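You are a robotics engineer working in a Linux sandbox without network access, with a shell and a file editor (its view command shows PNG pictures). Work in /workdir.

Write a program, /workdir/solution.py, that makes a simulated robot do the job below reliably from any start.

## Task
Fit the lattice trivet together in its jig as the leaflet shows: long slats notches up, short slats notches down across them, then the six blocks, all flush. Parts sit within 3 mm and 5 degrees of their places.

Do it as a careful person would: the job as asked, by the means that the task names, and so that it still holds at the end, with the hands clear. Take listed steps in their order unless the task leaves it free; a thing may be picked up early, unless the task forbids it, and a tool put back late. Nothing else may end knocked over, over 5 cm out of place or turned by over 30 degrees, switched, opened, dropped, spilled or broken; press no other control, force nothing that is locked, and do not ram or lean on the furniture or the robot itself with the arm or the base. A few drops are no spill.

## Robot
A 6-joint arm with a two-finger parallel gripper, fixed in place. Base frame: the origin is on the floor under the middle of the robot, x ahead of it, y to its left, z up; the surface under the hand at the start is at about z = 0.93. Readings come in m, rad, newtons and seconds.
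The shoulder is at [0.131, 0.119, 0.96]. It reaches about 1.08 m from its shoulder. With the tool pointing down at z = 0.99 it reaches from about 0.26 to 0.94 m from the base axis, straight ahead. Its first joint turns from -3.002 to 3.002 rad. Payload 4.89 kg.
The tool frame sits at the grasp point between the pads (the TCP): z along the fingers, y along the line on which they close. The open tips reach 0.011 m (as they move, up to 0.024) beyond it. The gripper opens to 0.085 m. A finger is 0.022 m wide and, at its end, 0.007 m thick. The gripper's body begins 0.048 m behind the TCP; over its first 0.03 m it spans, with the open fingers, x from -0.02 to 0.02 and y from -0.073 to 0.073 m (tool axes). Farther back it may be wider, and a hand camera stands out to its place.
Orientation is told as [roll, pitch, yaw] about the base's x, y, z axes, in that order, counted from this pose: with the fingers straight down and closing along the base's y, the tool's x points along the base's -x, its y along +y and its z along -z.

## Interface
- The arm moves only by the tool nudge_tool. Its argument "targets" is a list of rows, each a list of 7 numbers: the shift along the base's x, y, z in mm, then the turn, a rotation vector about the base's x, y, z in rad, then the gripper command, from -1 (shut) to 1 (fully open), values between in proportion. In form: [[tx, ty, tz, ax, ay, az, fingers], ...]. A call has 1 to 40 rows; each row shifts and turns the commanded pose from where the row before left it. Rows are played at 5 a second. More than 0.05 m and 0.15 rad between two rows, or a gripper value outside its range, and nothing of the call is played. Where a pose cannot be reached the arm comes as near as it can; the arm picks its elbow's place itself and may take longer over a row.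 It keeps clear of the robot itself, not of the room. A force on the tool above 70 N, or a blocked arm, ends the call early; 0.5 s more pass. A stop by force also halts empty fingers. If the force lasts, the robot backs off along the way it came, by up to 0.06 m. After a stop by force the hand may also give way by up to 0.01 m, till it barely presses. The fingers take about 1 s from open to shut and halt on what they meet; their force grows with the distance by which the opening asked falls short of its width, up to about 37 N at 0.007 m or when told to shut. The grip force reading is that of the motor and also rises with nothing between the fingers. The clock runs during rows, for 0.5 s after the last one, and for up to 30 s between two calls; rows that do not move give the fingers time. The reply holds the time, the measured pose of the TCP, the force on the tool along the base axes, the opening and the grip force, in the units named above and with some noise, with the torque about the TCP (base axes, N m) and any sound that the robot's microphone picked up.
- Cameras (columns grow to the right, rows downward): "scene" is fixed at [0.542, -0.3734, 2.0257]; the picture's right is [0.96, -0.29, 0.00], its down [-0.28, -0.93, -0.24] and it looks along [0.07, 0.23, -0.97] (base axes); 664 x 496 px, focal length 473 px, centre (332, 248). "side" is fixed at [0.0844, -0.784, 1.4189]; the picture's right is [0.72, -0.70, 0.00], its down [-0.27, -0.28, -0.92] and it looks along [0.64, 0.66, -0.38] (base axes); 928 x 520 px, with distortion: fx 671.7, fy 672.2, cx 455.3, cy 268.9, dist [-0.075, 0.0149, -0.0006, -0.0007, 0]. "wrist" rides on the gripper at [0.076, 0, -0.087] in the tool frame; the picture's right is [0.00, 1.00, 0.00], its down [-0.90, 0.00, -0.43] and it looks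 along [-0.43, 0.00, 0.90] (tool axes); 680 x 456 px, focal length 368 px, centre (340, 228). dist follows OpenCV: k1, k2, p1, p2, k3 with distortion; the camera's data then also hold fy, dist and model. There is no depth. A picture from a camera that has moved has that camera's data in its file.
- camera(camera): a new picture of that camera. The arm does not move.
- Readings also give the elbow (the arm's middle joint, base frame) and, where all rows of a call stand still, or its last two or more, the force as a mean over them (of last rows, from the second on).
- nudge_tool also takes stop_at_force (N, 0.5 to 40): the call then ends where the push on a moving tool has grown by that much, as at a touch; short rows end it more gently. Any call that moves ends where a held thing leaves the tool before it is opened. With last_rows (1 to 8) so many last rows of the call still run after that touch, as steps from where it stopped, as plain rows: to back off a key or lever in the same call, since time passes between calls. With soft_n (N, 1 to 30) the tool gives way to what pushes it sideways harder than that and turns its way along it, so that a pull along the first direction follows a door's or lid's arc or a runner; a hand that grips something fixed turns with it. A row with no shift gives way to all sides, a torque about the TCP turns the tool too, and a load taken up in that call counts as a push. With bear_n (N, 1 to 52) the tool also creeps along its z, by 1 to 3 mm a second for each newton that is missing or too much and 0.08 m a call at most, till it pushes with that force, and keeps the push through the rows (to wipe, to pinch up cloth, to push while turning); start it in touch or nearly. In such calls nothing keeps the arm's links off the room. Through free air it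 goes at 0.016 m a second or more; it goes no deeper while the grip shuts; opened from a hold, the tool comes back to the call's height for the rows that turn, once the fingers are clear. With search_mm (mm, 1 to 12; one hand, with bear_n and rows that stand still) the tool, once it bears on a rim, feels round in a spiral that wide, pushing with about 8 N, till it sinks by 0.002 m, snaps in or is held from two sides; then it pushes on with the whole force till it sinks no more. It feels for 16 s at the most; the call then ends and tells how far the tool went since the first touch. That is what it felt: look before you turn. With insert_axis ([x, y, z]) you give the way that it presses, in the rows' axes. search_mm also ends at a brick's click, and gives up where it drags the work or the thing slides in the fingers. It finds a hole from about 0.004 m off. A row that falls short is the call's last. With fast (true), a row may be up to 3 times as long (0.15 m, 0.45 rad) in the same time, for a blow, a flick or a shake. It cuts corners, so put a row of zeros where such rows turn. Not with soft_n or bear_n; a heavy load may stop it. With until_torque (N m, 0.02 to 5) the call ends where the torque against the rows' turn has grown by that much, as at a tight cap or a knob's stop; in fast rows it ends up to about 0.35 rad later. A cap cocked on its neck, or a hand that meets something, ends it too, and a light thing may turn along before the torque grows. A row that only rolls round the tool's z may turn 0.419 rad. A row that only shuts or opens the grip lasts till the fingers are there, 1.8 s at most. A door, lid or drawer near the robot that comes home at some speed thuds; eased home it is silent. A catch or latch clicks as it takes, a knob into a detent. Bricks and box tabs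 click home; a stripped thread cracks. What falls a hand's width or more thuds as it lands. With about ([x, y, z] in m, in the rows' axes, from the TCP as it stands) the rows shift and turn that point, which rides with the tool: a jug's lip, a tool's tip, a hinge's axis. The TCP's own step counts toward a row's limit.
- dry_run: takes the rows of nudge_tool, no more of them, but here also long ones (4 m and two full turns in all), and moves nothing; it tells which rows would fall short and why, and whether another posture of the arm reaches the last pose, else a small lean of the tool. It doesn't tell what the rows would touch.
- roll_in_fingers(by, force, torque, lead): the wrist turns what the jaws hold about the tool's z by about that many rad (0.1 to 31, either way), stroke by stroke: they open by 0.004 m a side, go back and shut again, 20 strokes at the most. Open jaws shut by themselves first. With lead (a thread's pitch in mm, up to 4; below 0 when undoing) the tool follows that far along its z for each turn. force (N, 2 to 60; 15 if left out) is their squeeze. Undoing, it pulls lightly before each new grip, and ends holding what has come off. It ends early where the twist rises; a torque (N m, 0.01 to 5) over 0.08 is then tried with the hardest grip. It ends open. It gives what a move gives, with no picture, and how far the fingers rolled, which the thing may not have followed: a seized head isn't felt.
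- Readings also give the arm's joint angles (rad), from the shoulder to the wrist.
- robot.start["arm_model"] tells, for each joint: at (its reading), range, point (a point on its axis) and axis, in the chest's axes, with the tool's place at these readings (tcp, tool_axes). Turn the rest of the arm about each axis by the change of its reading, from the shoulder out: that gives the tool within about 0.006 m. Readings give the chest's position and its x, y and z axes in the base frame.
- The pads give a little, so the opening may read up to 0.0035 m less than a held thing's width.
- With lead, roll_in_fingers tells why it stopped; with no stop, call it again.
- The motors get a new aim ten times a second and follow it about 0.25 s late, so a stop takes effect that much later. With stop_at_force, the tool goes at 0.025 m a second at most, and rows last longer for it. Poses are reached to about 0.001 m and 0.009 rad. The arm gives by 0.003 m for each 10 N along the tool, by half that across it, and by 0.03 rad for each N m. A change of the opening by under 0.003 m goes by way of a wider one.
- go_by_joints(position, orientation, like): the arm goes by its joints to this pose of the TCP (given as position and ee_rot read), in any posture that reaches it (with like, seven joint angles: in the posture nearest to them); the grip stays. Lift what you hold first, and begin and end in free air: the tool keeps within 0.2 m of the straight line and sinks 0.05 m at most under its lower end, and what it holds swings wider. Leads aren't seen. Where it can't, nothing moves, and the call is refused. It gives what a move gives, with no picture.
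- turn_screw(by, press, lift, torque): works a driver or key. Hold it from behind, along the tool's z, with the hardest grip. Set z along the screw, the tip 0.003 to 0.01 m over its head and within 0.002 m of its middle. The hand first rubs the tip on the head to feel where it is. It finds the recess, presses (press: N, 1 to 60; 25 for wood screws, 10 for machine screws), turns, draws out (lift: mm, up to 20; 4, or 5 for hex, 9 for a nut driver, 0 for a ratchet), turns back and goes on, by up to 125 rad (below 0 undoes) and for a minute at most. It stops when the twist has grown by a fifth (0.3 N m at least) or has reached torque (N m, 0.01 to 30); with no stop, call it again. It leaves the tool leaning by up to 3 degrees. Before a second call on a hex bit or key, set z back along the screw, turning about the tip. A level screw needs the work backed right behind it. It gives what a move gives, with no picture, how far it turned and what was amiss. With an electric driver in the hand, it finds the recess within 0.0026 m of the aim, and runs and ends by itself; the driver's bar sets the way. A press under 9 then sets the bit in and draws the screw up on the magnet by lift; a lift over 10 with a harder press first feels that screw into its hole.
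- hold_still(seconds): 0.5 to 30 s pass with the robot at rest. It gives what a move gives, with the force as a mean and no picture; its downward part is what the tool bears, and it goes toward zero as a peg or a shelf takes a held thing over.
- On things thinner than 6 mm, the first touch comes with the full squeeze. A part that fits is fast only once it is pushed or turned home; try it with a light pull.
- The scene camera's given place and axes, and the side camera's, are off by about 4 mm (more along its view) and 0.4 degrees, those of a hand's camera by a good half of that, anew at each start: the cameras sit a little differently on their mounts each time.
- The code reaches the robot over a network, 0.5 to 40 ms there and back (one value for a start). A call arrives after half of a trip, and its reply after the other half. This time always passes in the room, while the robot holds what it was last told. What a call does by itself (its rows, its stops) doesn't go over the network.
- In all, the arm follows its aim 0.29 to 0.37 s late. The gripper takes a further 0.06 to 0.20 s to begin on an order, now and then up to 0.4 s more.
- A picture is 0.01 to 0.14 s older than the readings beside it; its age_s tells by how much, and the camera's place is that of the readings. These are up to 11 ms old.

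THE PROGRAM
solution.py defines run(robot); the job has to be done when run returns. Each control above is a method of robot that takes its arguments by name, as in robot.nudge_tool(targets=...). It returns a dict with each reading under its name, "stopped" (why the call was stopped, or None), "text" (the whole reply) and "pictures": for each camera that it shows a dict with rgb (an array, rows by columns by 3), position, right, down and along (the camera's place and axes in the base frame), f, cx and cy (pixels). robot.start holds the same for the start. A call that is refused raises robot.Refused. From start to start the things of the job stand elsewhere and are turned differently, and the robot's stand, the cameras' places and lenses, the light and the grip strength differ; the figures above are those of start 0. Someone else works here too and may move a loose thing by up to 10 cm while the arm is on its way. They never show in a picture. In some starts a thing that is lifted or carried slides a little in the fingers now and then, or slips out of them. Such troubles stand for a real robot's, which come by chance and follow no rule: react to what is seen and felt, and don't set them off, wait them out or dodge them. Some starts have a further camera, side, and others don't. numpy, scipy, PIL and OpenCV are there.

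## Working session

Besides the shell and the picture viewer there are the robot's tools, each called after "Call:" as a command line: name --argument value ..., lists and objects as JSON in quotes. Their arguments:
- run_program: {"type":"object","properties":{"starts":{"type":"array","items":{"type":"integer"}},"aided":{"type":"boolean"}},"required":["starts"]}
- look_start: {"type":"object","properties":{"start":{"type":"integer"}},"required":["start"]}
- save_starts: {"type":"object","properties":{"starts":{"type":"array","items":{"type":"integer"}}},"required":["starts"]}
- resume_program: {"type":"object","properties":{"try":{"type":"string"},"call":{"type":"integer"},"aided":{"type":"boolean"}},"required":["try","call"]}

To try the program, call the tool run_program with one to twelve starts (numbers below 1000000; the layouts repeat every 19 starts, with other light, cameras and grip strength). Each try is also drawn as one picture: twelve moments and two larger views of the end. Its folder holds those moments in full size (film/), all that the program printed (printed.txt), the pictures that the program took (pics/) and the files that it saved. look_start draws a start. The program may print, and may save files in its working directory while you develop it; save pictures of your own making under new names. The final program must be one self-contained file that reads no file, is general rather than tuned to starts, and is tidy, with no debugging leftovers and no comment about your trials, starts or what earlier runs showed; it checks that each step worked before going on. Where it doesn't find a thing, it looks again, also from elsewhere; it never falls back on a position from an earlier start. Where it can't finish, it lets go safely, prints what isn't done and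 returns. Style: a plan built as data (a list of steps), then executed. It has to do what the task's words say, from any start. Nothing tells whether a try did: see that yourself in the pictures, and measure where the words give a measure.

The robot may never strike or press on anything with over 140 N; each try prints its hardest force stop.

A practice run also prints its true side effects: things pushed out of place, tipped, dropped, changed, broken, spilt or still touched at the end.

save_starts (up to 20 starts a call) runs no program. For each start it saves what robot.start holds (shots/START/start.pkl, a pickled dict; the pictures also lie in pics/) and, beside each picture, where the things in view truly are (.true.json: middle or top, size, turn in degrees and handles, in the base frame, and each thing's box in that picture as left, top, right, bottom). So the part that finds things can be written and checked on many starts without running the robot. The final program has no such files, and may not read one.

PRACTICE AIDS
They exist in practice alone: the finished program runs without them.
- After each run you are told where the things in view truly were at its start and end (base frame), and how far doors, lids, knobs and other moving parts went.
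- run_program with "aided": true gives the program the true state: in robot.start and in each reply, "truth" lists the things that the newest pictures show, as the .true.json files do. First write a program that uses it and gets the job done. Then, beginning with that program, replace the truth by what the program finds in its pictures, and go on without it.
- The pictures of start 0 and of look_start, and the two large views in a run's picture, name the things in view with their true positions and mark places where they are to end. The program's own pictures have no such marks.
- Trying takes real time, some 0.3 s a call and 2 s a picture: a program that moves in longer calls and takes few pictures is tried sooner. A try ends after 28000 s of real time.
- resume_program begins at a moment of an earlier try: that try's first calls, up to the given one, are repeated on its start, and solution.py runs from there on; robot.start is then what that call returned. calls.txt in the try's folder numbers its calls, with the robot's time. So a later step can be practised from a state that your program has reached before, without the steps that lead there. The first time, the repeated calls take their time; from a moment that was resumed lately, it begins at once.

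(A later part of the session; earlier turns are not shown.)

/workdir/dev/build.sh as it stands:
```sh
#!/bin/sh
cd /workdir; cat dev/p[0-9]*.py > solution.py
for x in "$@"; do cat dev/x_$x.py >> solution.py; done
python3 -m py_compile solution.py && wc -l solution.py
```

```bash
cd /workdir; cut -c1-190 runs/009_start0/dev.txt | head -75
```

```text
 JIG MOVE [0. 0. 0. 0. 0. 0.]
 JIG MOVE [ 0.    0.    0.    0.03 -0.16 -0.  ]
survey 18 jig 236j [ 870.1 -122.9  965.1] up [-0.  0.  1.] 10.1 loose 15 seated 0 mount [-1.49 -1.54  0.83  0.11  0.06  0.05]
== walnut long slat at (0, -60) t 55 pic 18
 seen 200w [840.2  45.1 951.1] up [0. 0. 1.] moved [ 0.1 -0.   0.2]
 take [820  45 973] yaw -0 lean [0 0] w 12.0 30.0 grip [-20.   0.  21.]
  held 20 0.82 [-0.2  -0.04 -0.2  -0.41] 12.0
  feel 4.0 STOP [ 0.28 -0.17  9.76 -0.25] -> [-1.2  -0.83  7.52 -0.29 -0.12 -0.25] [1.1, 0.6, 1.1] [-0.02, 0.08, -0.01]
  feel 8.0 STOP [-1.2  -0.83  7.52 -0.25] -> [-0.84 -0.37  4.8  -0.41 -0.07 -0.07] [-0.6, 0.3, 0.1] [0.01, 0.01, -0.04]
  RETRY
  held 21 0.84 [ 0.06 -0.06  0.97  1.75] 12.0
  feel 4.0 ok [ 0.53  0.13  9.93 -0.06] -> [ 0.15 -0.58 -0.12  0.13 -0.38 -0.05]
  seat w(0, -60) [0.73 0.73 0.73 0.73 0.37] proud -0.1 [-0.  -0.4 -0.6  0.5 -0.2  0.1]
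== walnut long slat at (0, 60) t 136 pic 24
 seen 200w [925.4 160.2 950.7] up [0. 0. 1.] moved [ 0.2  0.  -0.1]
 take [906 157 972] yaw 10 lean [0 0] w 12.0 30.0 grip [-20.   0.  21.]
  held 26 0.79 [ 0.21 -0.05 -0.43 -0.82] 12.0
  feel 4.0 ok [ 0.22  0.29 10.03 -0.15] -> [ 0.04  0.31  1.05  0.1  -0.13 -0.09]
  seat w(0, 60) [0.73 0.72 0.73 0.73 0.38] proud -0.2 [-0.3  0.3 -0.4 -0.2  0.  -0. ]
== maple long slat at (0, -20) t 184 pic 29
!! maple long slat at (0, -20): the part is no longer where it was seen
survey 49 jig 236j [ 870.1 -122.9  965.1] up [-0.  0.  1.] 10.1 loose 13 seated 2 mount [-1.49 -1.54  0.83  0.11  0.06  0.05]
== maple long slat at (0, -20) t 247 pic 49
 seen 200m [905.9  25.9 951.1] up [-0.  0.  1.] moved [-0.2  0.   0.3]
 take [886  26 972] yaw -0 lean [0 0] w 12.0 30.0 grip [-20.   0.  21.]
  held 51 0.7 [-0.1   0.02  0.45 -0.16] 12.0
  feel 4.0 STOP [-0.25 -0.5   9.45 -0.18] -> [-1.12  0.44  5.73 -0.02  0.53 -0.01] [0.6, 0.0, -0.7] [0.03, 0.03, 0.01]
  feel 8.0 ok [-1.12  0.44  5.73 -0.01] -> [-0.22 -0.46  0.67  0.09  0.13 -0.01]
  seat m(0, -20) [0.63 0.63 0.62 0.62 0.62] proud 0.5 [-0.4 -0.6  0.4 -0.8 -0.1 -0. ]
== maple long slat at (0, 20) t 302 pic 54
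 seen 200m [646.5 208.6 939.9] up [ 0. -0.  1.] moved [-0.  -0.4  0.3]
 take [646 189 967] yaw 89 lean [0 0] w 12.0 30.0 grip [-20.   0.  27.]
  held 56 0.73 [-0.14 -0.    0.37 -0.12] 12.1
  feel 4.0 STOP [-0.04 -0.32  9.64  0.18] -> [ 0.2  -0.93  5.98  0.3  -0.3  -0.28] [-0.1, 1.7, -1.6] [0.07, -0.01, -0.12]
  feel 8.0 ok [ 0.2  -0.93  5.98 -0.28] -> [-0.32 -0.54  0.12  0.18 -0.12 -0.11]
  seat m(0, 20) [0.59 0.59 0.59 0.59 0.59] proud 1.0 [-0.7 -0.5  0.6  0.4  0.3 -0. ]
== walnut short slat at (-80, 0) t 358 pic 59
 seen 160w [ 666.2 -463.1  950.5] up [-0. -0.  1.] moved [ 0.1 -0.2 -0.3]
 take [ 666 -463  975] yaw -95 lean [0 0] w 12.0 30.0 grip [ 0.  0. 24.]
  held 61 0.78 [0.16 0.04 0.87 1.56] 11.9
  feel 4.0 ok [ 0.35  0.39 21.92  0.26] -> [-0.17 -0.84 12.52  0.18 -0.36  0.26]
  feel 4.0 ok [ 0.43  0.3  12.42 -0.25] -> [ 0.71  0.15  1.22  0.23 -0.36 -0.25]
  seat w(-80, 0) [0.6  0.6  0.59 0.6  0.6 ] proud 1.6 [-0.2 -0.2  1.1  0.4 -0.3 -0.2]
== walnut short slat at (80, 0) t 410 pic 64
 seen 160w [ 621.2 -252.1  939.4] up [-0. -0.  1.] moved [ 0.1 -0.2 -1.1]
 take [ 621 -252  964] yaw -97 lean [0 0] w 12.0 30.0 grip [ 0.  0. 24.]
  held 66 0.86 [-0.01  0.03  0.31  0.7 ] 12.1
  feel 4.0 ok [-0.35 -0.67 22.49  0.13] -> [-0.71 -0.4  11.99 -6.3  -0.18  0.13]
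  feel 4.0 ok [-0.69 -0.3  12.49  0.08] -> [ 0.18 -0.56  1.69 -6.3  -0.18  0.08]
  seat w(80, 0) [0.79 0.79 0.77 0.79 0.3 ] proud -0.3 [ 0.1  0.1 -0.4 -0.  -0.1 -0. ]
== maple short slat at (-40, 0) t 468 pic 69
 seen 160m [ 891.8 -328.2  951.6] up [0. 0. 1.] moved [-0.1 -0.   0.3]
 take [ 891 -328  976] yaw 11 lean [-1 -2] w 12.0 30.0 grip [ 0.  0. 24.]
  held 71 0.88 [-0.27 -0.24  0.92 -0.32] 11.8
  feel 4.0 ok [-0.32  0.5  22.5   0.12] -> [ 0.25  0.3  11.9   0.32  0.03  0.12]
  feel 4.0 STOP [-0.32  0.18 13.    0.06] -> [ 0.02  0.42  3.5   0.27 -0.09  0.06] [-0.2, 0.2, 0.2] [0.01, 0.05, -0.03]
  feel 8.0 ok [0.02 0.42 3.5  0.06] -> [ 0.01  0.33  0.3   0.27 -0.09  0.06]
  seat m(-40, 0) [0.76 0.74 0.72 0.73 0.72] proud 0.4 [ 0.3  0.4  0.3  0.1 -0.5 -0. ]
== maple short slat at (40, 0) t 532 pic 74
 seen 160m [ 749.2 -441.2  951.2] up [0. 0. 1.] moved [ 0.1 -0.1  0.1]
 take [ 749 -441  976] yaw -91 lean [0 0] w 12.0 30.0 grip [ 0.  0. 24.]
  held 76 0.87 [ 0.07 -0.05  1.34  0.61] 11.9
  feel 4.0 ok [-0.35  0.14 22.71  0.08] -> [-0.42 -0.26 12.81 -0.01  0.07  0.08]
  feel 4.0 ok [-0.43 -0.1  12.01 -0.15] -> [-0.3   0.08 10.41  0.11  0.13 -0.15]
  seat m(40, 0) [0.85 0.83 0.85 0.84 0.8 ] proud 0.8 [-0.2 -0.3  0.6  0.3 -0.7 -0.5]
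== maple short slat at (0, 0) t 597 pic 79
 seen 160m [ 839.2 -549.1  939.7] up [-0. -0.  1.] moved [-0.   0.3  0.2]
 take [ 820 -559  960] yaw 40 lean [ -7 -10] w 12.0 24.0 grip [-20.   0.  20.]
  held 81 0.79 [-0.71 -0.13  0.71 -0.31] 12.3
 set down 160m [ 549.6 -360.1  941.1] up [-0. -0.  1.] [ 538 -343 1001] yaw -50 lean [-2 -1]
== maple short slat at (0, 0) t 650 pic 82
 seen 160m [ 550.3 -360.4  940. ] up [-0. -0.  1.] moved [ 0.7 -0.2 -1.1]
 take [ 550 -360  964] yaw -50 lean [0 0] w 12.0 30.0 grip [ 0.  0. 24.]
  held 84 0.85 [ 0.21 -0.18  0.9   0.18] 12.0
  feel 4.0 ok [-0.51  0.15 22.25  0.18] -> [-0.6  -0.64 12.24  0.2   0.07  0.18]
```

```bash
cd /workdir && cut -c1-170 runs/009_start0/dev.txt | grep -n -A22 "walnut block at (-20" | head -30; echo; cut -c1-170 runs/009_start18/dev.txt | grep -A40 "walnut short slat at (80"| head -24
```

```text
115:== walnut block at (-20, 0) t 976 pic 113
116- seen 27w [ 678.5 -253.6  950.1] up [ 0. -0.  1.] moved [ 0.5 -0.7 -1.2]
117- take [ 679 -254  974] yaw -34 lean [0 0] w 27.0 45.0 grip [ 0.  0. 24.]
118-  held 115 0.78 [-0.2   0.02  0.12  1.34] 26.8
119-  feel 4.0 ok [-0.17  0.28 22.07 -0.02] -> [ 0.66 -0.49 12.87  0.08  0.23 -0.02]
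120-  seat w(-20, 0) [0.81 0.81 0.83 0.82 0.82] proud 3.7 [-0.5  0.4  3.4  1.2  0.   0.3]
121- PRESS 27w [ 849.9 -126.   978.6] up [0.   0.02 1.  ]
122-  seat w(-20, 0) [0.77 0.74 0.78 0.78 0.77] proud 3.0 [-0.3  0.1  2.9 -0.1 -0.3 -0. ]
123- PRESS 27w [ 850.1 -126.3  978.1] up [ 0. -0.  1.]
124-  seat w(-20, 0) [0.66 0.65 0.7  0.67 0.67] proud 3.2 [ 0.   0.1  2.8  0.3 -1.7  0.1]
125:!! walnut block at (-20, 0): the part was not seen flush in its seat
126-survey 140 jig 236j [ 870.1 -122.9  965.1] up [-0.  0.  1.] 10.1 loose 1 seated 13 mount [-1.49 -1.54  0.83  0.11  0.06  0.05]
127:== walnut block at (-20, 0) t 1118 pic 140
128- seen 27w [700.4  45.6 950.5] up [-0. -0.  1.] moved [ 0.4  0.7 -0.9]
129- take [700  46 974] yaw 29 lean [0 0] w 27.0 45.0 grip [ 0.  0. 24.]
130-  held 142 0.79 [-0.41  0.02  0.55 -0.63] 26.8
131-  feel 4.0 STOP [ 0.31  0.07 22.59  0.22] -> [ 0.03  0.22 18.89 -0.12  0.29  0.22] [0.0, -0.7, 0.4] [0.02, 0.02, -0.03]
132-  feel 8.0 STOP [ 0.03  0.22 18.89  0.22] -> [-0.5  -0.18 18.88 -0.12  0.18  0.22] [0.2, -0.1, 2.1] [-0.03, 0.02, 0.03]
133-  RETRY
134-  held 143 0.65 [-0.04  0.01  0.08  0.33] 26.8
135-  feel 4.0 STOP [-0.08  0.   21.61 -0.18] -> [ 1.42  0.45 18.71  0.1  -0.12 -0.18] [-0.2, -1.4, 1.4] [0.03, 0.03, 0.0]
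136-  feel 8.0 STOP [ 1.42  0.45 18.71 -0.18] -> [ 0.87  0.65 18.61  0.1  -0.18 -0.18] [1.5, 0.3, 2.1] [0.01, -0.02, 0.01]
137-  RETRY
138-  held 144 0.59 [-0.06  0.    0.08  0.5 ] 26.8
139-  feel 4.0 STOP [ 1.22  0.31 22.93 -0.17] -> [ 1.18  0.12 18.63  0.27 -0.31 -0.17] [0.2, 0.1, 1.3] [0.0, 0.04, -0.04]
140-  feel 8.0 STOP [ 1.18  0.12 18.63 -0.17] -> [ 1.09  0.13 18.63  0.27 -0.31 -0.17] [-0.3, -1.1, 1.3] [-0.01, 0.01, 0.02]
141-  RETRY
142-  held 145 0.65 [ 0.08 -0.01 -0.2  -0.16] 26.8
143-  feel 4.0 STOP [-0.9  -0.47 22.13  0.29] -> [-1.02 -0.14 18.73  0.09  0.16  0.29] [0.9, -0.1, 1.3] [0.02, -0.05, 0.01]
144-  feel 8.0 STOP [-1.02 -0.14 18.73  0.29] -> [-0.73 -0.2  18.73  0.09  0.16  0.29] [0.8, 0.7, 1.5] [0.0, -0.05, -0.02]

== walnut short slat at (80, 0) t 335 pic 43
 seen 160w [ 869.6 -401.4  940.8] up [ 0.   -0.91  0.41] moved [0.3 0.9 4.8]
 take [ 808 -408  963] yaw 3 lean [18 -3] w 20.0 38.0 grip [-57. -23.   0.]
!! walnut short slat at (80, 0): the fingers closed to 0 mm instead of 20 mm
survey 63 jig 236j [880.1 -19.9 964.9] up [-0. -0.  1.] 90.02 loose 10 seated 5 mount [ 0.02  1.26  1.24 -0.18  0.08  0.14]
== walnut short slat at (80, 0) t 427 pic 63
!! walnut short slat at (80, 0): no way to take the part was found
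survey 81 jig 236j [880.1 -19.9 964.9] up [-0. -0.  1.] 90.02 loose 10 seated 5 mount [ 0.02  1.26  1.24 -0.18  0.08  0.14]
== walnut short slat at (80, 0) t 489 pic 81
!! walnut short slat at (80, 0): no way to take the part was found
survey 99 jig 236j [880.1 -19.9 964.9] up [-0. -0.  1.] 90.02 loose 10 seated 5 mount [ 0.02  1.26  1.24 -0.18  0.08  0.14]
== walnut short slat at (80, 0) t 564 pic 99
!! walnut short slat at (80, 0): no way to take the part was found
survey 117 jig 236j [880.1 -19.9 964.9] up [-0. -0.  1.] 90.02 loose 10 seated 5 mount [ 0.02  1.26  1.24 -0.18  0.08  0.14]
== walnut short slat at (80, 0) t 628 pic 117
!! walnut short slat at (80, 0): no way to take the part was found
survey 135 jig 236j [880.1 -19.9 964.9] up [-0. -0.  1.] 90.02 loose 9 seated 5 mount [ 0.02  1.26  1.24 -0.18  0.08  0.14]
== walnut short slat at (80, 0) t 690 pic 135
!! walnut short slat at (80, 0): the part was not found
survey 153 jig 236j [880.1 -19.9 964.9] up [-0. -0.  1.] 90.02 loose 10 seated 5 mount [ 0.02  1.26  1.24 -0.18  0.08  0.14]
!! Not done: walnut short slat at (80, 0); maple short slat at (-40, 0); maple short slat at (40, 0); maple short slat at (0, 0); padauk block at (-60, -40); padauk block
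real 729 pics 153
```

```bash
cd /workdir && ls && wc -l dev/p*.py && cat dev/p1_geometry.py dev/p2_arm.py
```

```text
__pycache__
dev
pics
runs
shots
solution.py
start0
truth_all.txt
view
  158 dev/p1_geometry.py
  145 dev/p2_arm.py
  230 dev/p3_fit.py
  140 dev/p4_find.py
  205 dev/p5_plan.py
  392 dev/p6_job.py
 1270 total
"""Fits the lattice trivet together in its jig.

Lengths are in mm and poses are 4x4 matrices in the base frame, unless said otherwise.
"""
from collections import Counter, namedtuple
from functools import cached_property, lru_cache
from itertools import product

import cv2
import numpy as np
from scipy.linalg import block_diag
from scipy.spatial.transform import Rotation

X, Y, Z = np.eye(3)
DOWN = np.diag([-1.0, 1.0, -1.0])       # the tool's axes with the fingers straight down
QUARTER = np.pi / 2


# ---------------------------------------------------------------- poses

def turn(vector):
    return cv2.Rodrigues(np.asarray(vector, float))[0]


def turn_of(matrix):
    return Rotation.from_matrix(matrix[:3, :3]).as_rotvec()


def frame(place=(0, 0, 0), axes=np.eye(3)):
    pose = np.eye(4)
    pose[:3, :3], pose[:3, 3] = axes, place
    return pose


def inverse(pose):
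    return frame(-pose[:3, 3] @ pose[:3, :3], pose[:3, :3].T)


def carry(pose, points):
    return points @ pose[:3, :3].T + pose[:3, 3]


def shifted(pose, by):
    return frame(pose[:3, 3] + by, pose[:3, :3])


def stepped(pose, step):
    """The pose shifted by step[:3] and turned about its own origin by step[3:]."""
    return frame(pose[:3, 3] + step[:3], turn(step[3:]) @ pose[:3, :3])


def step_between(start, goal):
    return np.r_[goal[:3, 3] - start[:3, 3], turn_of(goal[:3, :3] @ start[:3, :3].T)]


def unit(vectors):
    return vectors / np.maximum(np.linalg.norm(vectors, axis=-1, keepdims=True), 1e-9)


def heading(vector):
    return np.arctan2(vector[1], vector[0])


def angle_between(a, b):
    return np.arccos(np.clip(unit(a) @ unit(b), -1, 1))


# ---------------------------------------------------------------- shapes

def box_edges(box, bevel=lambda a, b: 0.0):
    """The edges of a box: both ends, the normals of the two faces, and the bevel's size."""
    edges = []
    for along, sides in product(range(3), product((0, 1), repeat=2)):
        start, normals = np.array(box[0], float), []
        for axis, side in zip([k for k in range(3) if k != along], sides):
            start[axis] = box[side][axis]
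            normals.append(np.eye(3)[axis] * (2 * side - 1))
        end = start.copy()
        end[along] = box[1][along]
        edges.append((start, end, *normals, bevel(*normals)))
    return edges


class Shape:
    """A rigid body made of boxes, with points strewn along its edges.

    The points fall into five groups: one for each direction of edge, and one for each end.
    """

    def __init__(self, boxes, edges, spacing):
        self.boxes = np.array(boxes, float)
        self.hull = np.array([self.boxes[:, 0].min(0), self.boxes[:, 1].max(0)])
        self.size = self.hull[1] - self.hull[0]
        self.corners = np.array(list(product(*self.hull.T)))
        rows = []
        for start, end, first, second, bevel in edges:
            length, way = np.linalg.norm(end - start), unit(end - start)
            count = max(2, round((length - 3) / spacing))
            for s in 1.5 + (length - 3) * (np.arange(count) + 0.5) / count:
                rows.append(np.r_[start + s * way, way, first, second, bevel])
        self.points, self.ways, self.first, self.second, self.bevels = np.split(
            np.array(rows), [3, 6, 9, 12], axis=1)
        self.probes = np.vstack([self.points] + [list(product(*box.T)) for box in self.boxes])
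        ends = np.isclose(self.points[:, :1], self.hull[:, 0])
        self.groups = np.where(ends.any(1), 3 + ends.argmax(1), abs(self.ways).argmax(1))


def slat_shape(length, notches, side):
    """A slat along x whose notches open upward (side 1) or downward (side -1)."""
    half, gap, flip = length / 2, 6.55, np.array([1, 1, side])
    outline = [(-half, -10, 0), (half, -10, 0), (half, 10, 0)]
    for x in reversed(notches):
        outline += [(x + gap, 10, 1), (x + gap, 0, 0), (x - gap, 0, 0), (x - gap, 10, 1)]
    outline.append((-half, 10, 0))
    points = [np.array([x, 0.0, z]) for x, z, _ in outline]
    normals = [np.cross(Y, unit(b - a)) for a, b in zip(points, points[1:] + points[:1])]
    edges = []
    for i, point in enumerate(points):
        a, b = point * flip, points[(i + 1) % len(points)] * flip
        edges += [(a + 6 * s * Y, b + 6 * s * Y, normals[i] * flip, s * Y, 0) for s in (-1, 1)]
        edges.append((a - 6 * Y, a + 6 * Y, normals[i - 1] * flip, normals[i] * flip, outline[i][2]))
    cuts = [-half] + [x + s * gap for x in notches for s in (-1, 1)] + [half]
    boxes = [((-half, -6, -10), (half, 6, 0))]
    boxes += [((a, -6, 0), (b, 6, 10)) for a, b in zip(cuts[::2], cuts[1::2])]
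    return Shape(np.sort(np.array(boxes) * flip, axis=1), edges, 2.5)


def jig_shape():
    """The jig, with the origin in the middle of its floor and the long slats' way along x."""
    boxes = [((-118, -98, -JIG_BASE), (118, 98, 0))]
    edges = box_edges(boxes[0], lambda a, b: 1.2)
    cuts = [-90] + [y + s * 6.7 for y in LONG_ROWS for s in (-1, 1)] + [90]
    for side in (-1, 1):
        rail = np.sort([(side * 101, -90, 0), (side * 114, 90, JIG_RAIL)], axis=0)
        boxes.append(rail)
        edges += box_edges(rail)
        for a, b in zip(cuts[::2], cuts[1::2]):
            tooth = np.sort([(side * 89.7, a, 0), (side * 101, b, JIG_RAIL)], axis=0)
            boxes.append(tooth)
            edges += [e for e in box_edges(tooth, lambda m, n: 1.3 * (m[1] != 0 and n[2] > 0))
                      if e[2][0] != side]
    return Shape(boxes, edges, 3.0)


def plain_shape(size, bevel, spacing):
    box = np.outer([-0.5, 0.5], size)
    return Shape([box], box_edges(box, lambda a, b: bevel), spacing)


LONG_ROWS, SHORT_ROWS = (-60, -20, 20, 60), (-80, -40, 0, 40, 80)
JIG_BASE, JIG_RAIL, PART_HEIGHT, MAT_HEIGHT = 24.2, 7.6, 20.0, 11.0
LONG = slat_shape(200, SHORT_ROWS, 1)
SHORT = slat_shape(160, LONG_ROWS, -1)
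BLOCK = plain_shape((27, 27, PART_HEIGHT), 0.9, 2.0)
JIG = jig_shape()
MAT = plain_shape((340, 740, MAT_HEIGHT), 0.0, 12.0)
MAT_FIELD = plain_shape((331, 731, 0.2), 0.0, 12.0)       # the mat's top within its light rim
TABLE = plain_shape((2000, 2000, 40), 0.0, 1000.0)


# ---------------------------------------------------------------- the arm

class Trouble(Exception):
    """A step did not go as it should; the text says what was seen or felt."""


def tool_pose(place, yaw=0.0, lean=(0.0, 0.0)):
    """The tool turned by yaw about the vertical, then leant about the base's x and y."""
    return frame(place, turn([*lean, 0.0]) @ turn(yaw * Z) @ DOWN)


def yaw_and_lean(pose):
    axis = np.cross(-Z, pose[:3, 2])
    lean = unit(axis) * angle_between(-Z, pose[:3, 2])
    return heading(turn(-lean) @ -pose[:3, 0]), lean[:2]


def tip_depth(opening):
    """How far the fingertips reach beyond the TCP; they swing forward as they close."""
    return np.sqrt(57.0 ** 2 - (opening / 2 - 5.5) ** 2) - 32.6


def finger_boxes(opening):
    """Boxes round both pads, their backs and their links, in the tool's frame."""
    y, z = opening / 2, tip_depth(opening)
    boxes = np.array([((-11, y, z - 38), (11, y + 7, z)),
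                      ((-7, y + 7, z - 45), (7, y + 13, z - 7)),
                      ((-14, y + 2, z - 66), (14, y + 18, z - 41)),
                      ((-13, y + 18, z - 66), (13, y + 38, z - 46)),
                      ((-20, 0.7 * y, -78), (20, 75, z - 62))])
    return np.concatenate([boxes, np.sort(boxes * [1, -1, 1], axis=1)])


@lru_cache(maxsize=None)
def hand_shape(opening):
    """The fingers, the gripper's body and the camera."""
    boxes = [*finger_boxes(opening), ((-45, -45, -170), (45, 45, -62)), ((45, -30, -125), (100, 30, -76))]
    return Shape(boxes, [edge for box in boxes for edge in box_edges(box)], 5.0)


class Arm:
    """Moves the hand along straight lines and keeps track of the commanded pose."""

    def __init__(self, robot):
        self.robot, self.reply = robot, robot.start
        self.aim, self.fingers = self.pose, 1.0
        model = robot.start["arm_model"]
        points = 1000 * (np.array(model["point"]) + robot.start["chest position"])
        axes = np.array(model["axis"])
        self.shoulder = points[0]
        self.span = sum(np.linalg.norm(np.cross(points[b] - points[a], axes[1]))
                        for a, b in ((1, 3), (3, 4)))
        self.sideways = (points[5] - points[0]) @ axes[1]
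        self.wrist_link = abs((points[6] - points[5]) @ axes[5])
        self.hand_length = (self.pose[:3, 3] - points[5]) @ self.pose[:3, 2]

    @property
    def pose(self):
        axes = Rotation.from_euler("xyz", self.reply["ee_rot"]).as_matrix() @ DOWN
        return frame(1000 * np.array(self.reply["position"]), axes)

    @property
    def opening(self):
        return 1000 * self.reply["opening"]

    def wrist(self, pose):
        """The middles of the three wrist joints, from the hand back, and the last one's angle."""
        last = pose[:3, 3] - self.hand_length * pose[:3, 2]
        out = last - self.shoulder
        swing = heading(out) - np.arcsin(min(1.0, self.sideways / np.hypot(*out[:2])))
        across = np.array([-np.sin(swing), np.cos(swing), 0.0])
        link = unit(np.cross(pose[:3, 2], across))
        middle = last - self.wrist_link * link
        twist = np.arctan2(link @ pose[:3, 1], -link @ pose[:3, 0])
        return np.array([last, middle, middle - self.sideways * across]), twist

    def spare_reach(self, pose):
        return self.span - 4.0 - np.linalg.norm(self.wrist(pose)[0][2] - self.shoulder)

    def leant(self, pose, pivot=None, axis=None):
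        """The pose leant outward about the pivot, just as far as the arm needs to reach it."""
        pivot = pose[:3, 3] if pivot is None else pivot
        outward = unit(np.cross(pose[:3, 3] - self.shoulder, Z))
        axis = outward if axis is None or abs(axis @ outward) < 0.5 else axis * np.sign(axis @ outward)
        for angle in np.arange(0.0, 0.8, 0.005):
            result = frame(pivot, turn(angle * axis)) @ shifted(pose, -pivot)
            if self.spare_reach(result) >= 0:
                break
        return result

    def line(self, start, goal, step):
        """Poses from start to goal, at most step apart; the yaw never takes the way round the back."""
        a, b = (np.r_[p[:3, 3], np.hstack(yaw_and_lean(p))] for p in (start, goal))
        swing = abs(b[3] - a[3]) + np.linalg.norm(b[4:] - a[4:])
        count = int(max(np.linalg.norm(b[:3] - a[:3]) / step, swing / min(0.12, step / 60))) + 1
        states = [a + (b - a) * k / count for k in range(1, count + 1)]
        return [self.leant(tool_pose(s[:3], s[3], s[4:])) for s in states]

    def play(self, poses, **options):
        """Plays one row for each pose. Returns why the call was stopped, or None."""
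        rows = []
        for pose in poses:
            step = step_between(self.aim, pose)
            pieces = int(max(np.linalg.norm(step[:3]) / 48, np.linalg.norm(step[3:]) / 0.145)) + 1
            rows += [[*map(float, step / pieces), self.fingers]] * pieces
            self.aim = pose
        for first in range(0, len(rows), 40):
            self.reply = self.robot.nudge_tool(targets=rows[first:first + 40], **options)
            if self.reply["stopped"]:
                self.aim = self.pose
                return self.reply["stopped"]
        return None

    @staticmethod
    def check(stopped):
        if stopped:
            raise Trouble("the arm was stopped on its way: " + stopped)

    def go(self, *goals, step=35.0):
        """Goes through the goals in free air and comes to rest at the last."""
        poses = [self.aim]
        for goal in goals:
            poses += self.line(poses[-1], goal, step)
        self.check(self.play(poses[1:] + poses[-1:] * 2))

    def settle(self, goal, lever=15.0):
        """Goes slowly to a goal close by and corrects what the readings show to be left."""
        self.go(goal, step=3.0)
        for _ in range(5):
            error = step_between(self.pose, goal)
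            if np.hypot(*error[:2]) < 0.55 and abs(error[2]) < 1.2 and abs(error[5]) * lever < 0.45:
                break
            self.check(self.play([stepped(self.aim, 0.7 * error)] * 4))

    def feel(self, shift, force, step=1.2):
        """Moves slowly by the shift, or until it meets that force. Returns whether it met it."""
        count = int(np.linalg.norm(shift) / step) + 1
        poses = [shifted(self.aim, shift * min(k / count, 1)) for k in range(1, count + 3)]
        return self.play(poses, stop_at_force=force) is not None

    def set_opening(self, width):
        self.fingers = float(np.clip(width / 42.5 - 1, -1, 1))
        self.play([self.aim] * 3)
```

```bash
cd /workdir && cat dev/p3_fit.py dev/p4_find.py
```

```text
# ---------------------------------------------------------------- fitting shapes to pictures

# Colours as (log R/G, log G/B), counted from the mat's colour, and their common spread.
TINTS = {"mat": (0.0, 0.0), "table": (0.19, 0.065), "maple": (0.20, 0.20), "walnut": (0.345, 0.15),
         "padauk": (0.83, 0.28), "jig": (0.305, 0.28)}
TINT_SPREAD = np.array([[0.62, 0.78], [-0.78, 0.62]]) / [[0.045], [0.025]]


def tint_of(rgb):
    return -np.diff(np.log(rgb + 6.0), axis=-1)


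class Body:
    """A shape of one wood at a pose."""

    def __init__(self, shape, wood, pose):
        self.shape, self.wood, self.pose = shape, wood, pose

    def at(self, pose):
        return Body(self.shape, self.wood, pose)

    @property
    def place(self):
        return self.pose[:3, 3]

    @property
    def corners(self):
        return carry(self.pose, self.shape.corners)


class Lens:
    """The wrist camera: where it sits on the tool, how it projects, how it sees the mat's colour."""

    def __init__(self, picture, tool):
        axes = np.array([picture["right"], picture["down"], picture["along"]]).T
        camera = frame(1000 * np.array(picture["position"]), Rotation.from_matrix(axes).as_matrix())
        self.mount = self.given = inverse(tool) @ camera
        self.focal, self.centre = picture["f"], np.array([picture["cx"], picture["cy"]]) - 0.5
        self.mat_tint = np.zeros(2)


def sample(image, pixels):
    pixels = pixels.astype(np.float32)
    return cv2.remap(image, pixels[..., 0], pixels[..., 1], cv2.INTER_LINEAR,
                     borderMode=cv2.BORDER_REPLICATE)


class View:
    """A wrist picture with the tool's pose at that moment."""

    def __init__(self, lens, rgb, tool, opening):
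        self.lens, self.tool = lens, tool
        self.image = cv2.GaussianBlur(rgb.astype(np.float32), (0, 0), 0.7)
        self.free = np.zeros(rgb.shape[:2], np.uint8)
        self.free[3:-3, 3:-3] = 1
        self.blank(self.free, finger_boxes(opening), tool)

    @property
    def camera(self):
        return self.tool @ self.lens.mount

    @cached_property
    def woods(self):
        """For each material, how likely it is at each pixel."""
        tint = ((tint_of(self.image) - self.lens.mat_tint) @ TINT_SPREAD.T).astype(np.float32)
        means = (np.array(list(TINTS.values())) @ TINT_SPREAD.T).astype(np.float32)
        fits = np.tensordot(means, tint, (1, 2)) - (means ** 2).sum(1)[:, None, None] / 2
        odds = np.exp(fits - fits.max(0))
        return dict(zip(TINTS, odds / odds.sum(0)))

    def project(self, points):
        local = carry(inverse(self.camera), points)
        return local[..., :2] / np.maximum(local[..., 2:], 5.0) * self.lens.focal + self.lens.centre

    def blank(self, image, boxes, pose):
        """Clears the image where the boxes at that pose appear."""
        for box in boxes:
            corners = carry(pose, np.array(list(product(*(box + [[-0.7], [0.7]]).T))))
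            cv2.fillConvexPoly(image, cv2.convexHull(self.project(corners).round().astype(np.int32)), 0)

    def shows(self, pixels):
        column, row = np.clip(pixels + 0.5, 0, np.array(self.free.shape[::-1]) - 1).astype(int).T
        return self.free[row, column].T > 0


def hidden(points, eye, bodies):
    """Which of the points are covered by one of the bodies, seen from the eye."""
    covered = np.zeros(len(points), bool)
    for body in bodies:
        back = inverse(body.pose)
        start = carry(back, points)[:, None]
        ray = carry(back, eye) - start + 1e-9
        index = np.arange(len(points))
        for boxes in (body.shape.hull[None], body.shape.boxes):
            a = (boxes[:, 0] + 0.05 - start[index]) / ray[index]
            b = (boxes[:, 1] - 0.05 - start[index]) / ray[index]
            enter, leave = np.minimum(a, b).max(2), np.maximum(a, b).min(2)
            index = index[((leave > enter) & (leave > 0)).any(1)]
        covered[index] = True
    return covered


Edges = namedtuple("Edges", "points pixels normals outline groups")


def visible_edges(body, view, others=()):
    """The edge points that the view shows: in the body's frame, in the picture, and their normals."""
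    shape, eye = body.shape, view.camera[:3, 3]
    toward = carry(inverse(body.pose), eye) - shape.points
    first, second, bevel = ((toward * normal).sum(1, keepdims=True) > 0
                            for normal in (shape.first, shape.second, shape.first + shape.second))
    points = shape.points - shape.bevels * np.where(first == bevel, shape.first, shape.second)
    outline = (first != second)[:, 0]
    pixels = view.project(carry(body.pose, points))
    keep = np.flatnonzero((outline | (first & (shape.bevels == 0))[:, 0]) & view.shows(pixels))
    keep = keep[~hidden(carry(body.pose, shape.points[keep]), eye, [body, *others])]
    along, outward = (view.project(carry(body.pose, points[keep] + way[keep])) - pixels[keep]
                      for way in (shape.ways, shape.first + shape.second))
    normals = unit(along[:, ::-1] * [1, -1])
    normals *= np.where((normals * outward).sum(1, keepdims=True) < 0, -1, 1)
    return Edges(points[keep], pixels[keep], normals, outline[keep], shape.groups[keep])


def profiles(image, edges, offsets):
    """The picture across each edge point, averaged a little along the edge."""
    line = edges.pixels[:, None] + offsets[:, None] * edges.normals[:, None]
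    along = (edges.normals[:, ::-1] * [1, -1])[:, None]
    return sum(sample(image, line + k * along) for k in (-1.5, 0, 1.5)) / 3


def edge_offsets(view, edges, reach, wood=None):
    """How far out (px) the picture's edge lies at each point, and how clear it is (0 to 1).

    With a wood it looks for the end of that wood's colour, else for any step in colour.
    """
    offsets = np.arange(-reach - 1.5, reach + 1.6, 0.5)
    if wood:
        values = profiles(view.woods[wood], edges, offsets)
        slope = (values[:, :-2] - values[:, 2:]) * edges.outline[:, None] / 0.12
    else:
        values = profiles(view.image, edges, offsets)
        slope = np.linalg.norm(values[:, 2:] - values[:, :-2], axis=2)
        slope /= 3.0 + 0.03 * values.mean((1, 2))[:, None]
    before, peak, after, offsets = slope[:, :-2], slope[:, 1:-1], slope[:, 2:], offsets[2:-2]
    height = np.where((peak >= before) & (peak > after), peak, 0)
    best = (np.minimum(height, 1 + 0.3 * height) * np.exp(-0.7 * (offsets / reach) ** 2)).argmax(1)
    before, peak, after, height = (a[np.arange(len(best)), best] for a in (before, peak, after, height))
    found = offsets[best] + 0.25 * (before - after) / np.minimum(before - 2 * peak + after, -1e-6)
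    return np.where(height > 0, found, 0), np.clip(2 * height - 1, 0, 1)


def edge_terms(body, view, others, reach, wood=None):
    """Offsets and weights of the edge points, and how they change with the body and the mount."""
    edges = visible_edges(body, view, others)
    if not len(edges.points):
        return np.zeros(0), np.zeros(0), np.zeros((0, 6)), np.zeros((0, 6))
    offsets, weights = edge_offsets(view, edges, reach, wood)
    camera, points = view.camera, carry(body.pose, edges.points)
    local = carry(inverse(camera), points)
    slope = np.c_[edges.normals, -(edges.normals * local[:, :2]).sum(1) / local[:, 2]]
    slope = slope * view.lens.focal / local[:, 2:] @ camera[:3, :3].T
    by_mount = [-v @ view.tool[:3, :3] for v in (slope, np.cross(points - camera[:3, 3], slope))]
    return offsets, weights, np.c_[slope, np.cross(points - body.place, slope)], np.hstack(by_mount)


def robust_step(slopes, offsets, weights, scale, prior, drift):
    """The step that best explains the offsets, outliers aside, under a Gaussian prior."""
    step = np.zeros(len(prior))
    for widening in (4, 2, 1, 1, 1):
        weight = weights / (1 + ((offsets - slopes @ step) / (widening * scale)) ** 2) ** 2
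        weighted = slopes.T * weight / (2 * scale + 0.5) ** 2
        step = np.linalg.solve(weighted @ slopes + prior, weighted @ offsets - prior @ drift)
    return step


def leeway(shift, spin, axes=np.eye(3)):
    """A prior on a pose, from its spreads (mm, rad) along and about the given axes."""
    both = np.kron(np.eye(2), axes)
    return both @ np.diag(np.r_[np.ones(3) * shift, np.ones(3) * spin] ** -2.0) @ both.T


def fit(body, views, prior, others=(), rough=(), fine=(3, 2, 1.5, 1.5)):
    """The body moved so that its edges lie on those in the views; rough rounds go by colour."""
    start = body.pose
    for reach, wood in [(r, body.wood) for r in rough] + [(r, None) for r in fine]:
        terms = [edge_terms(body, view, others, reach, wood)[:3] for view in views]
        offsets, weights, slopes = map(np.concatenate, zip(*terms))
        step = robust_step(slopes, offsets, weights, reach / 3, prior, step_between(start, body.pose))
        body = body.at(stepped(body.pose, step))
    return body


def agreement(body, views, others=()):
    """How well the views bear the body out (0 to 1), by its edges and by its colour within them.

    Each group of edges counts alike, and a poor one weighs most.
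    """
    sums, counts = np.zeros(5), np.zeros(5)
    for view in views:
        edges = visible_edges(body, view, others)
        if len(edges.points):
            offsets, clear = edge_offsets(view, edges, 2.5)
            inside = profiles(view.woods[body.wood], edges, np.array([-3.0]))[:, 0]
            marks = clear * np.exp(-0.5 * (offsets / 0.8) ** 2) * (0.2 + 0.8 * inside)
            sums += np.bincount(edges.groups, marks, 5)
            counts += np.bincount(edges.groups, minlength=5)
    overall = sums.sum() / (counts.sum() + 8)
    return 1 / np.mean(1 / ((sums + 4 * overall) / (counts + 4) + 1e-3))


def calibrate(lens, bodies, views, reaches):
    """Fits the camera's mount together with the bodies, each of which is seen from many sides."""
    size = 6 * len(bodies) + 6
    spread = [leeway(4.0, 0.01)] + [leeway(10.0, 0.1)] * len(bodies)
    prior = block_diag(*spread)
    for reach in reaches:
        rows = []
        for (k, body), view in product(enumerate(bodies, 1), views):
            others = [other for other in bodies if other is not body]
            offsets, weights, by_body, by_mount = edge_terms(body, view, others, reach)
            slopes = np.zeros((len(offsets), size))
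            slopes[:, :6], slopes[:, 6 * k:6 * k + 6] = by_mount, by_body
            rows.append((slopes, offsets, weights))
        drift = np.r_[step_between(lens.given, lens.mount), np.zeros(size - 6)]
        steps = robust_step(*map(np.concatenate, zip(*rows)), reach / 3, prior, drift).reshape(-1, 6)
        lens.mount = stepped(lens.mount, steps[0])
        for body, step in zip(bodies, steps[1:]):
            body.pose = stepped(body.pose, step)


# ---------------------------------------------------------------- finding things

SURE, LIKELY = 0.72, 0.45       # agreements: no need to try further; good enough to act on
TABLE_GUESS = 930.0


def level_grid(centre, half, step):
    """A level square of points; rows go along the base's x and columns along its y."""
    ticks = np.arange(-half, half + step / 2, step)
    return centre + ticks[:, None, None] * X + ticks[None, :, None] * Y


def chart(views, woods, grid, known=()):
    """How much the grid's points look like one of the woods, by the views that face them best.

    Pixels that a known body of such a wood accounts for are left out.
    """
    total, weight = np.zeros(grid.shape[:2]), np.full(grid.shape[:2], 1e-4)
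    for view in views:
        image, pixels = sum(view.woods[wood] for wood in woods), view.project(grid)
        for body in known:
            if body.wood in woods:
                view.blank(image, body.shape.boxes, body.pose)
        facing = unit(view.camera[:3, 3] - grid)[..., 2] ** 6 * view.shows(pixels)
        total += facing * sample(image, pixels)
        weight += facing
    return (total / weight).astype(np.float32)


def rectangles(image, grid, size, count, yaws, margin=10.0):
    """The places and yaws at which the chart looks most like a rectangle of that size."""
    step = grid[1, 0, 0] - grid[0, 0, 0]
    spots = level_grid(np.zeros(3), step * np.ceil((np.hypot(*size) / 2 + 3 * margin) / step), step)
    marks = []
    for yaw in yaws:
        out = abs(spots @ turn(yaw * Z))[..., :2] - np.array(size) / 2
        ring = (out.max(2) > 0.7 * margin) & (out.max(2) < 1.7 * margin)
        ends = ring & (out[..., 1] < 0)
        kernel = sum(share * zone / zone.sum() for share, zone in
                     ((1.0, out.max(2) <= 0), (-0.6, ring), (-0.4, ends)))
        marks.append(cv2.filter2D(image, -1, kernel.astype(np.float32), borderType=cv2.BORDER_CONSTANT))
    best, which = np.max(marks, 0), np.argmax(marks, 0)
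    found = []
    while len(found) < count and best.max() > 0.15:
        peak = np.unravel_index(best.argmax(), best.shape)
        pose = frame(grid[peak], turn(yaws[which[peak]] * Z))
        found.append(pose)
        best[(abs(carry(inverse(pose), grid)[..., :2]) < np.array(size) / 2 + margin).all(2)] = 0
    return found


def mat_in_scene(picture):
    """The mat's pose from the fixed camera, where it is the one greenish field on the table."""
    grid = level_grid(np.array([800.0, 0.0, TABLE_GUESS + MAT_HEIGHT / 2]), 850, 5.0)
    local = (grid - 1000 * np.array(picture["position"])) @ np.array(
        [picture["right"], picture["down"], picture["along"]]).T
    pixels = local[..., :2] / local[..., 2:] * picture["f"] + [picture["cx"], picture["cy"]]
    inside = ((pixels > 0) & (pixels < picture["rgb"].shape[1::-1])).all(2)
    green = tint_of(sample(picture["rgb"].astype(np.float32), pixels)) @ [-0.75, 0.25]
    usual = np.median(green[inside & (abs(grid[..., 0] - 800) < 300)])
    image = (np.clip((green - usual) / 0.12, 0, 1) * inside).astype(np.float32)
    found = rectangles(image, grid, MAT.size[:2], 1, np.radians(np.arange(-12, 13, 2)), 25.0)
    return Body(MAT, "mat", found[0]) if found else None


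def mat_tint(mat, views):
    """The mat's colour as the wrist camera sees it."""
    spots = carry(mat.pose, level_grid(np.zeros(3), 0.45, 0.02) * MAT.size)
    tints = np.concatenate([tint_of(sample(view.image, view.project(spots)))[view.shows(view.project(spots))]
                            for view in views])
    return np.median(tints[np.linalg.norm(tints - np.median(tints, 0), axis=1) < 0.08], 0)


def fit_mat(mat, views, others):
    top = frame(MAT_HEIGHT / 2 * Z)
    field = Body(MAT_FIELD, "mat", mat.pose @ top)
    field = fit(field, views, leeway(15.0, [0.001, 0.001, 0.05]), others, rough=(25, 20, 12, 6, 4))
    return mat.at(field.pose @ inverse(top))


def attitudes(shape):
    """The ways in which a thing may lie, the likelier ones first."""
    if shape is JIG:
        return [[np.eye(3)]]
    if shape is BLOCK:
        yaws = [turn(a * Z) for a in np.radians(np.arange(0, 180, 30))]
        slopes = [turn(0.5 * turn(a * Z) @ X) for a in np.radians(np.arange(0, 360, 60))]
        return [yaws[:3], [yaw @ turn(QUARTER * X) for yaw in yaws],
                [slope @ yaw for slope in slopes for yaw in yaws[:3]]]
    rolls = [turn(k * QUARTER * X) for k in (0, 2, 1, 3)]
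    return [rolls, [turn(pitch * Y) @ roll for pitch in (-0.16, 0.16) for roll in rolls]]


def best_fit(guesses, views, others, prior, keep=3):
    """Of several guesses at one thing, the one that fits the views best, and its agreement."""
    rough = [fit(guess, views, prior, others, rough=(14, 10, 7, 5), fine=(3,)) for guess in guesses]
    rough.sort(key=lambda body: -agreement(body, views, others))
    fine = [fit(body, views, prior, others, fine=(4, 3, 2, 1.5, 1.5)) for body in rough[:keep]]
    return max(((agreement(body, views, others), body) for body in fine), key=lambda pair: pair[0])


def facing_views(views, place, count=5):
    """Those views that have the place in the picture, the nearest first."""
    views = [view for view in views if view.shows(view.project(place[None]))[0]]
    return sorted(views, key=lambda view: np.linalg.norm(view.camera[:3, 3] - place))[:count]


def identify(body, views, others):
    """Tries the body as it is, then all other ways in which it may lie about there."""
    views, best = facing_views(views, body.place), (0.0, body)
    level = frame(body.place, turn(heading(body.pose[:3, 0]) * Z))
    groups = [[body.at(level @ frame(axes=axes)) for axes in group] for group in attitudes(body.shape)]
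    groups[0].append(body)
    for guesses in groups:
        if views and best[0] < SURE:
            best = max(best, best_fit(guesses, views, others, leeway(10.0, 0.2)), key=lambda pair: pair[0])
    return best


def coincide(body, other):
    """Whether a good share of the body lies within the other."""
    points = carry(inverse(other.pose) @ body.pose, body.shape.points)
    return ((points > other.shape.hull[0] - 1) & (points < other.shape.hull[1] + 1)).all(1).mean() > 0.3


def search(shape, wood, count, views, grids, known, least=LIKELY):
    """Up to count things of one kind that lie about the grids and are none of the known ones."""
    found = []
    yaws = np.array([0.0, QUARTER]) if shape is BLOCK else np.radians(np.arange(0, 180, 4))
    for grid in grids:
        if len(found) < count:
            image = chart(views, list(TINTS)[2:] if shape is JIG else [wood], grid, known + found)
            for pose in rectangles(image, grid, shape.size[:2], count + 3, yaws):
                if len(found) < count:
                    mark, body = identify(Body(shape, wood, pose), views, known + found)
                    if mark > least and not any(coincide(body, other) for other in known + found):
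                        found.append(body)
    return found
```

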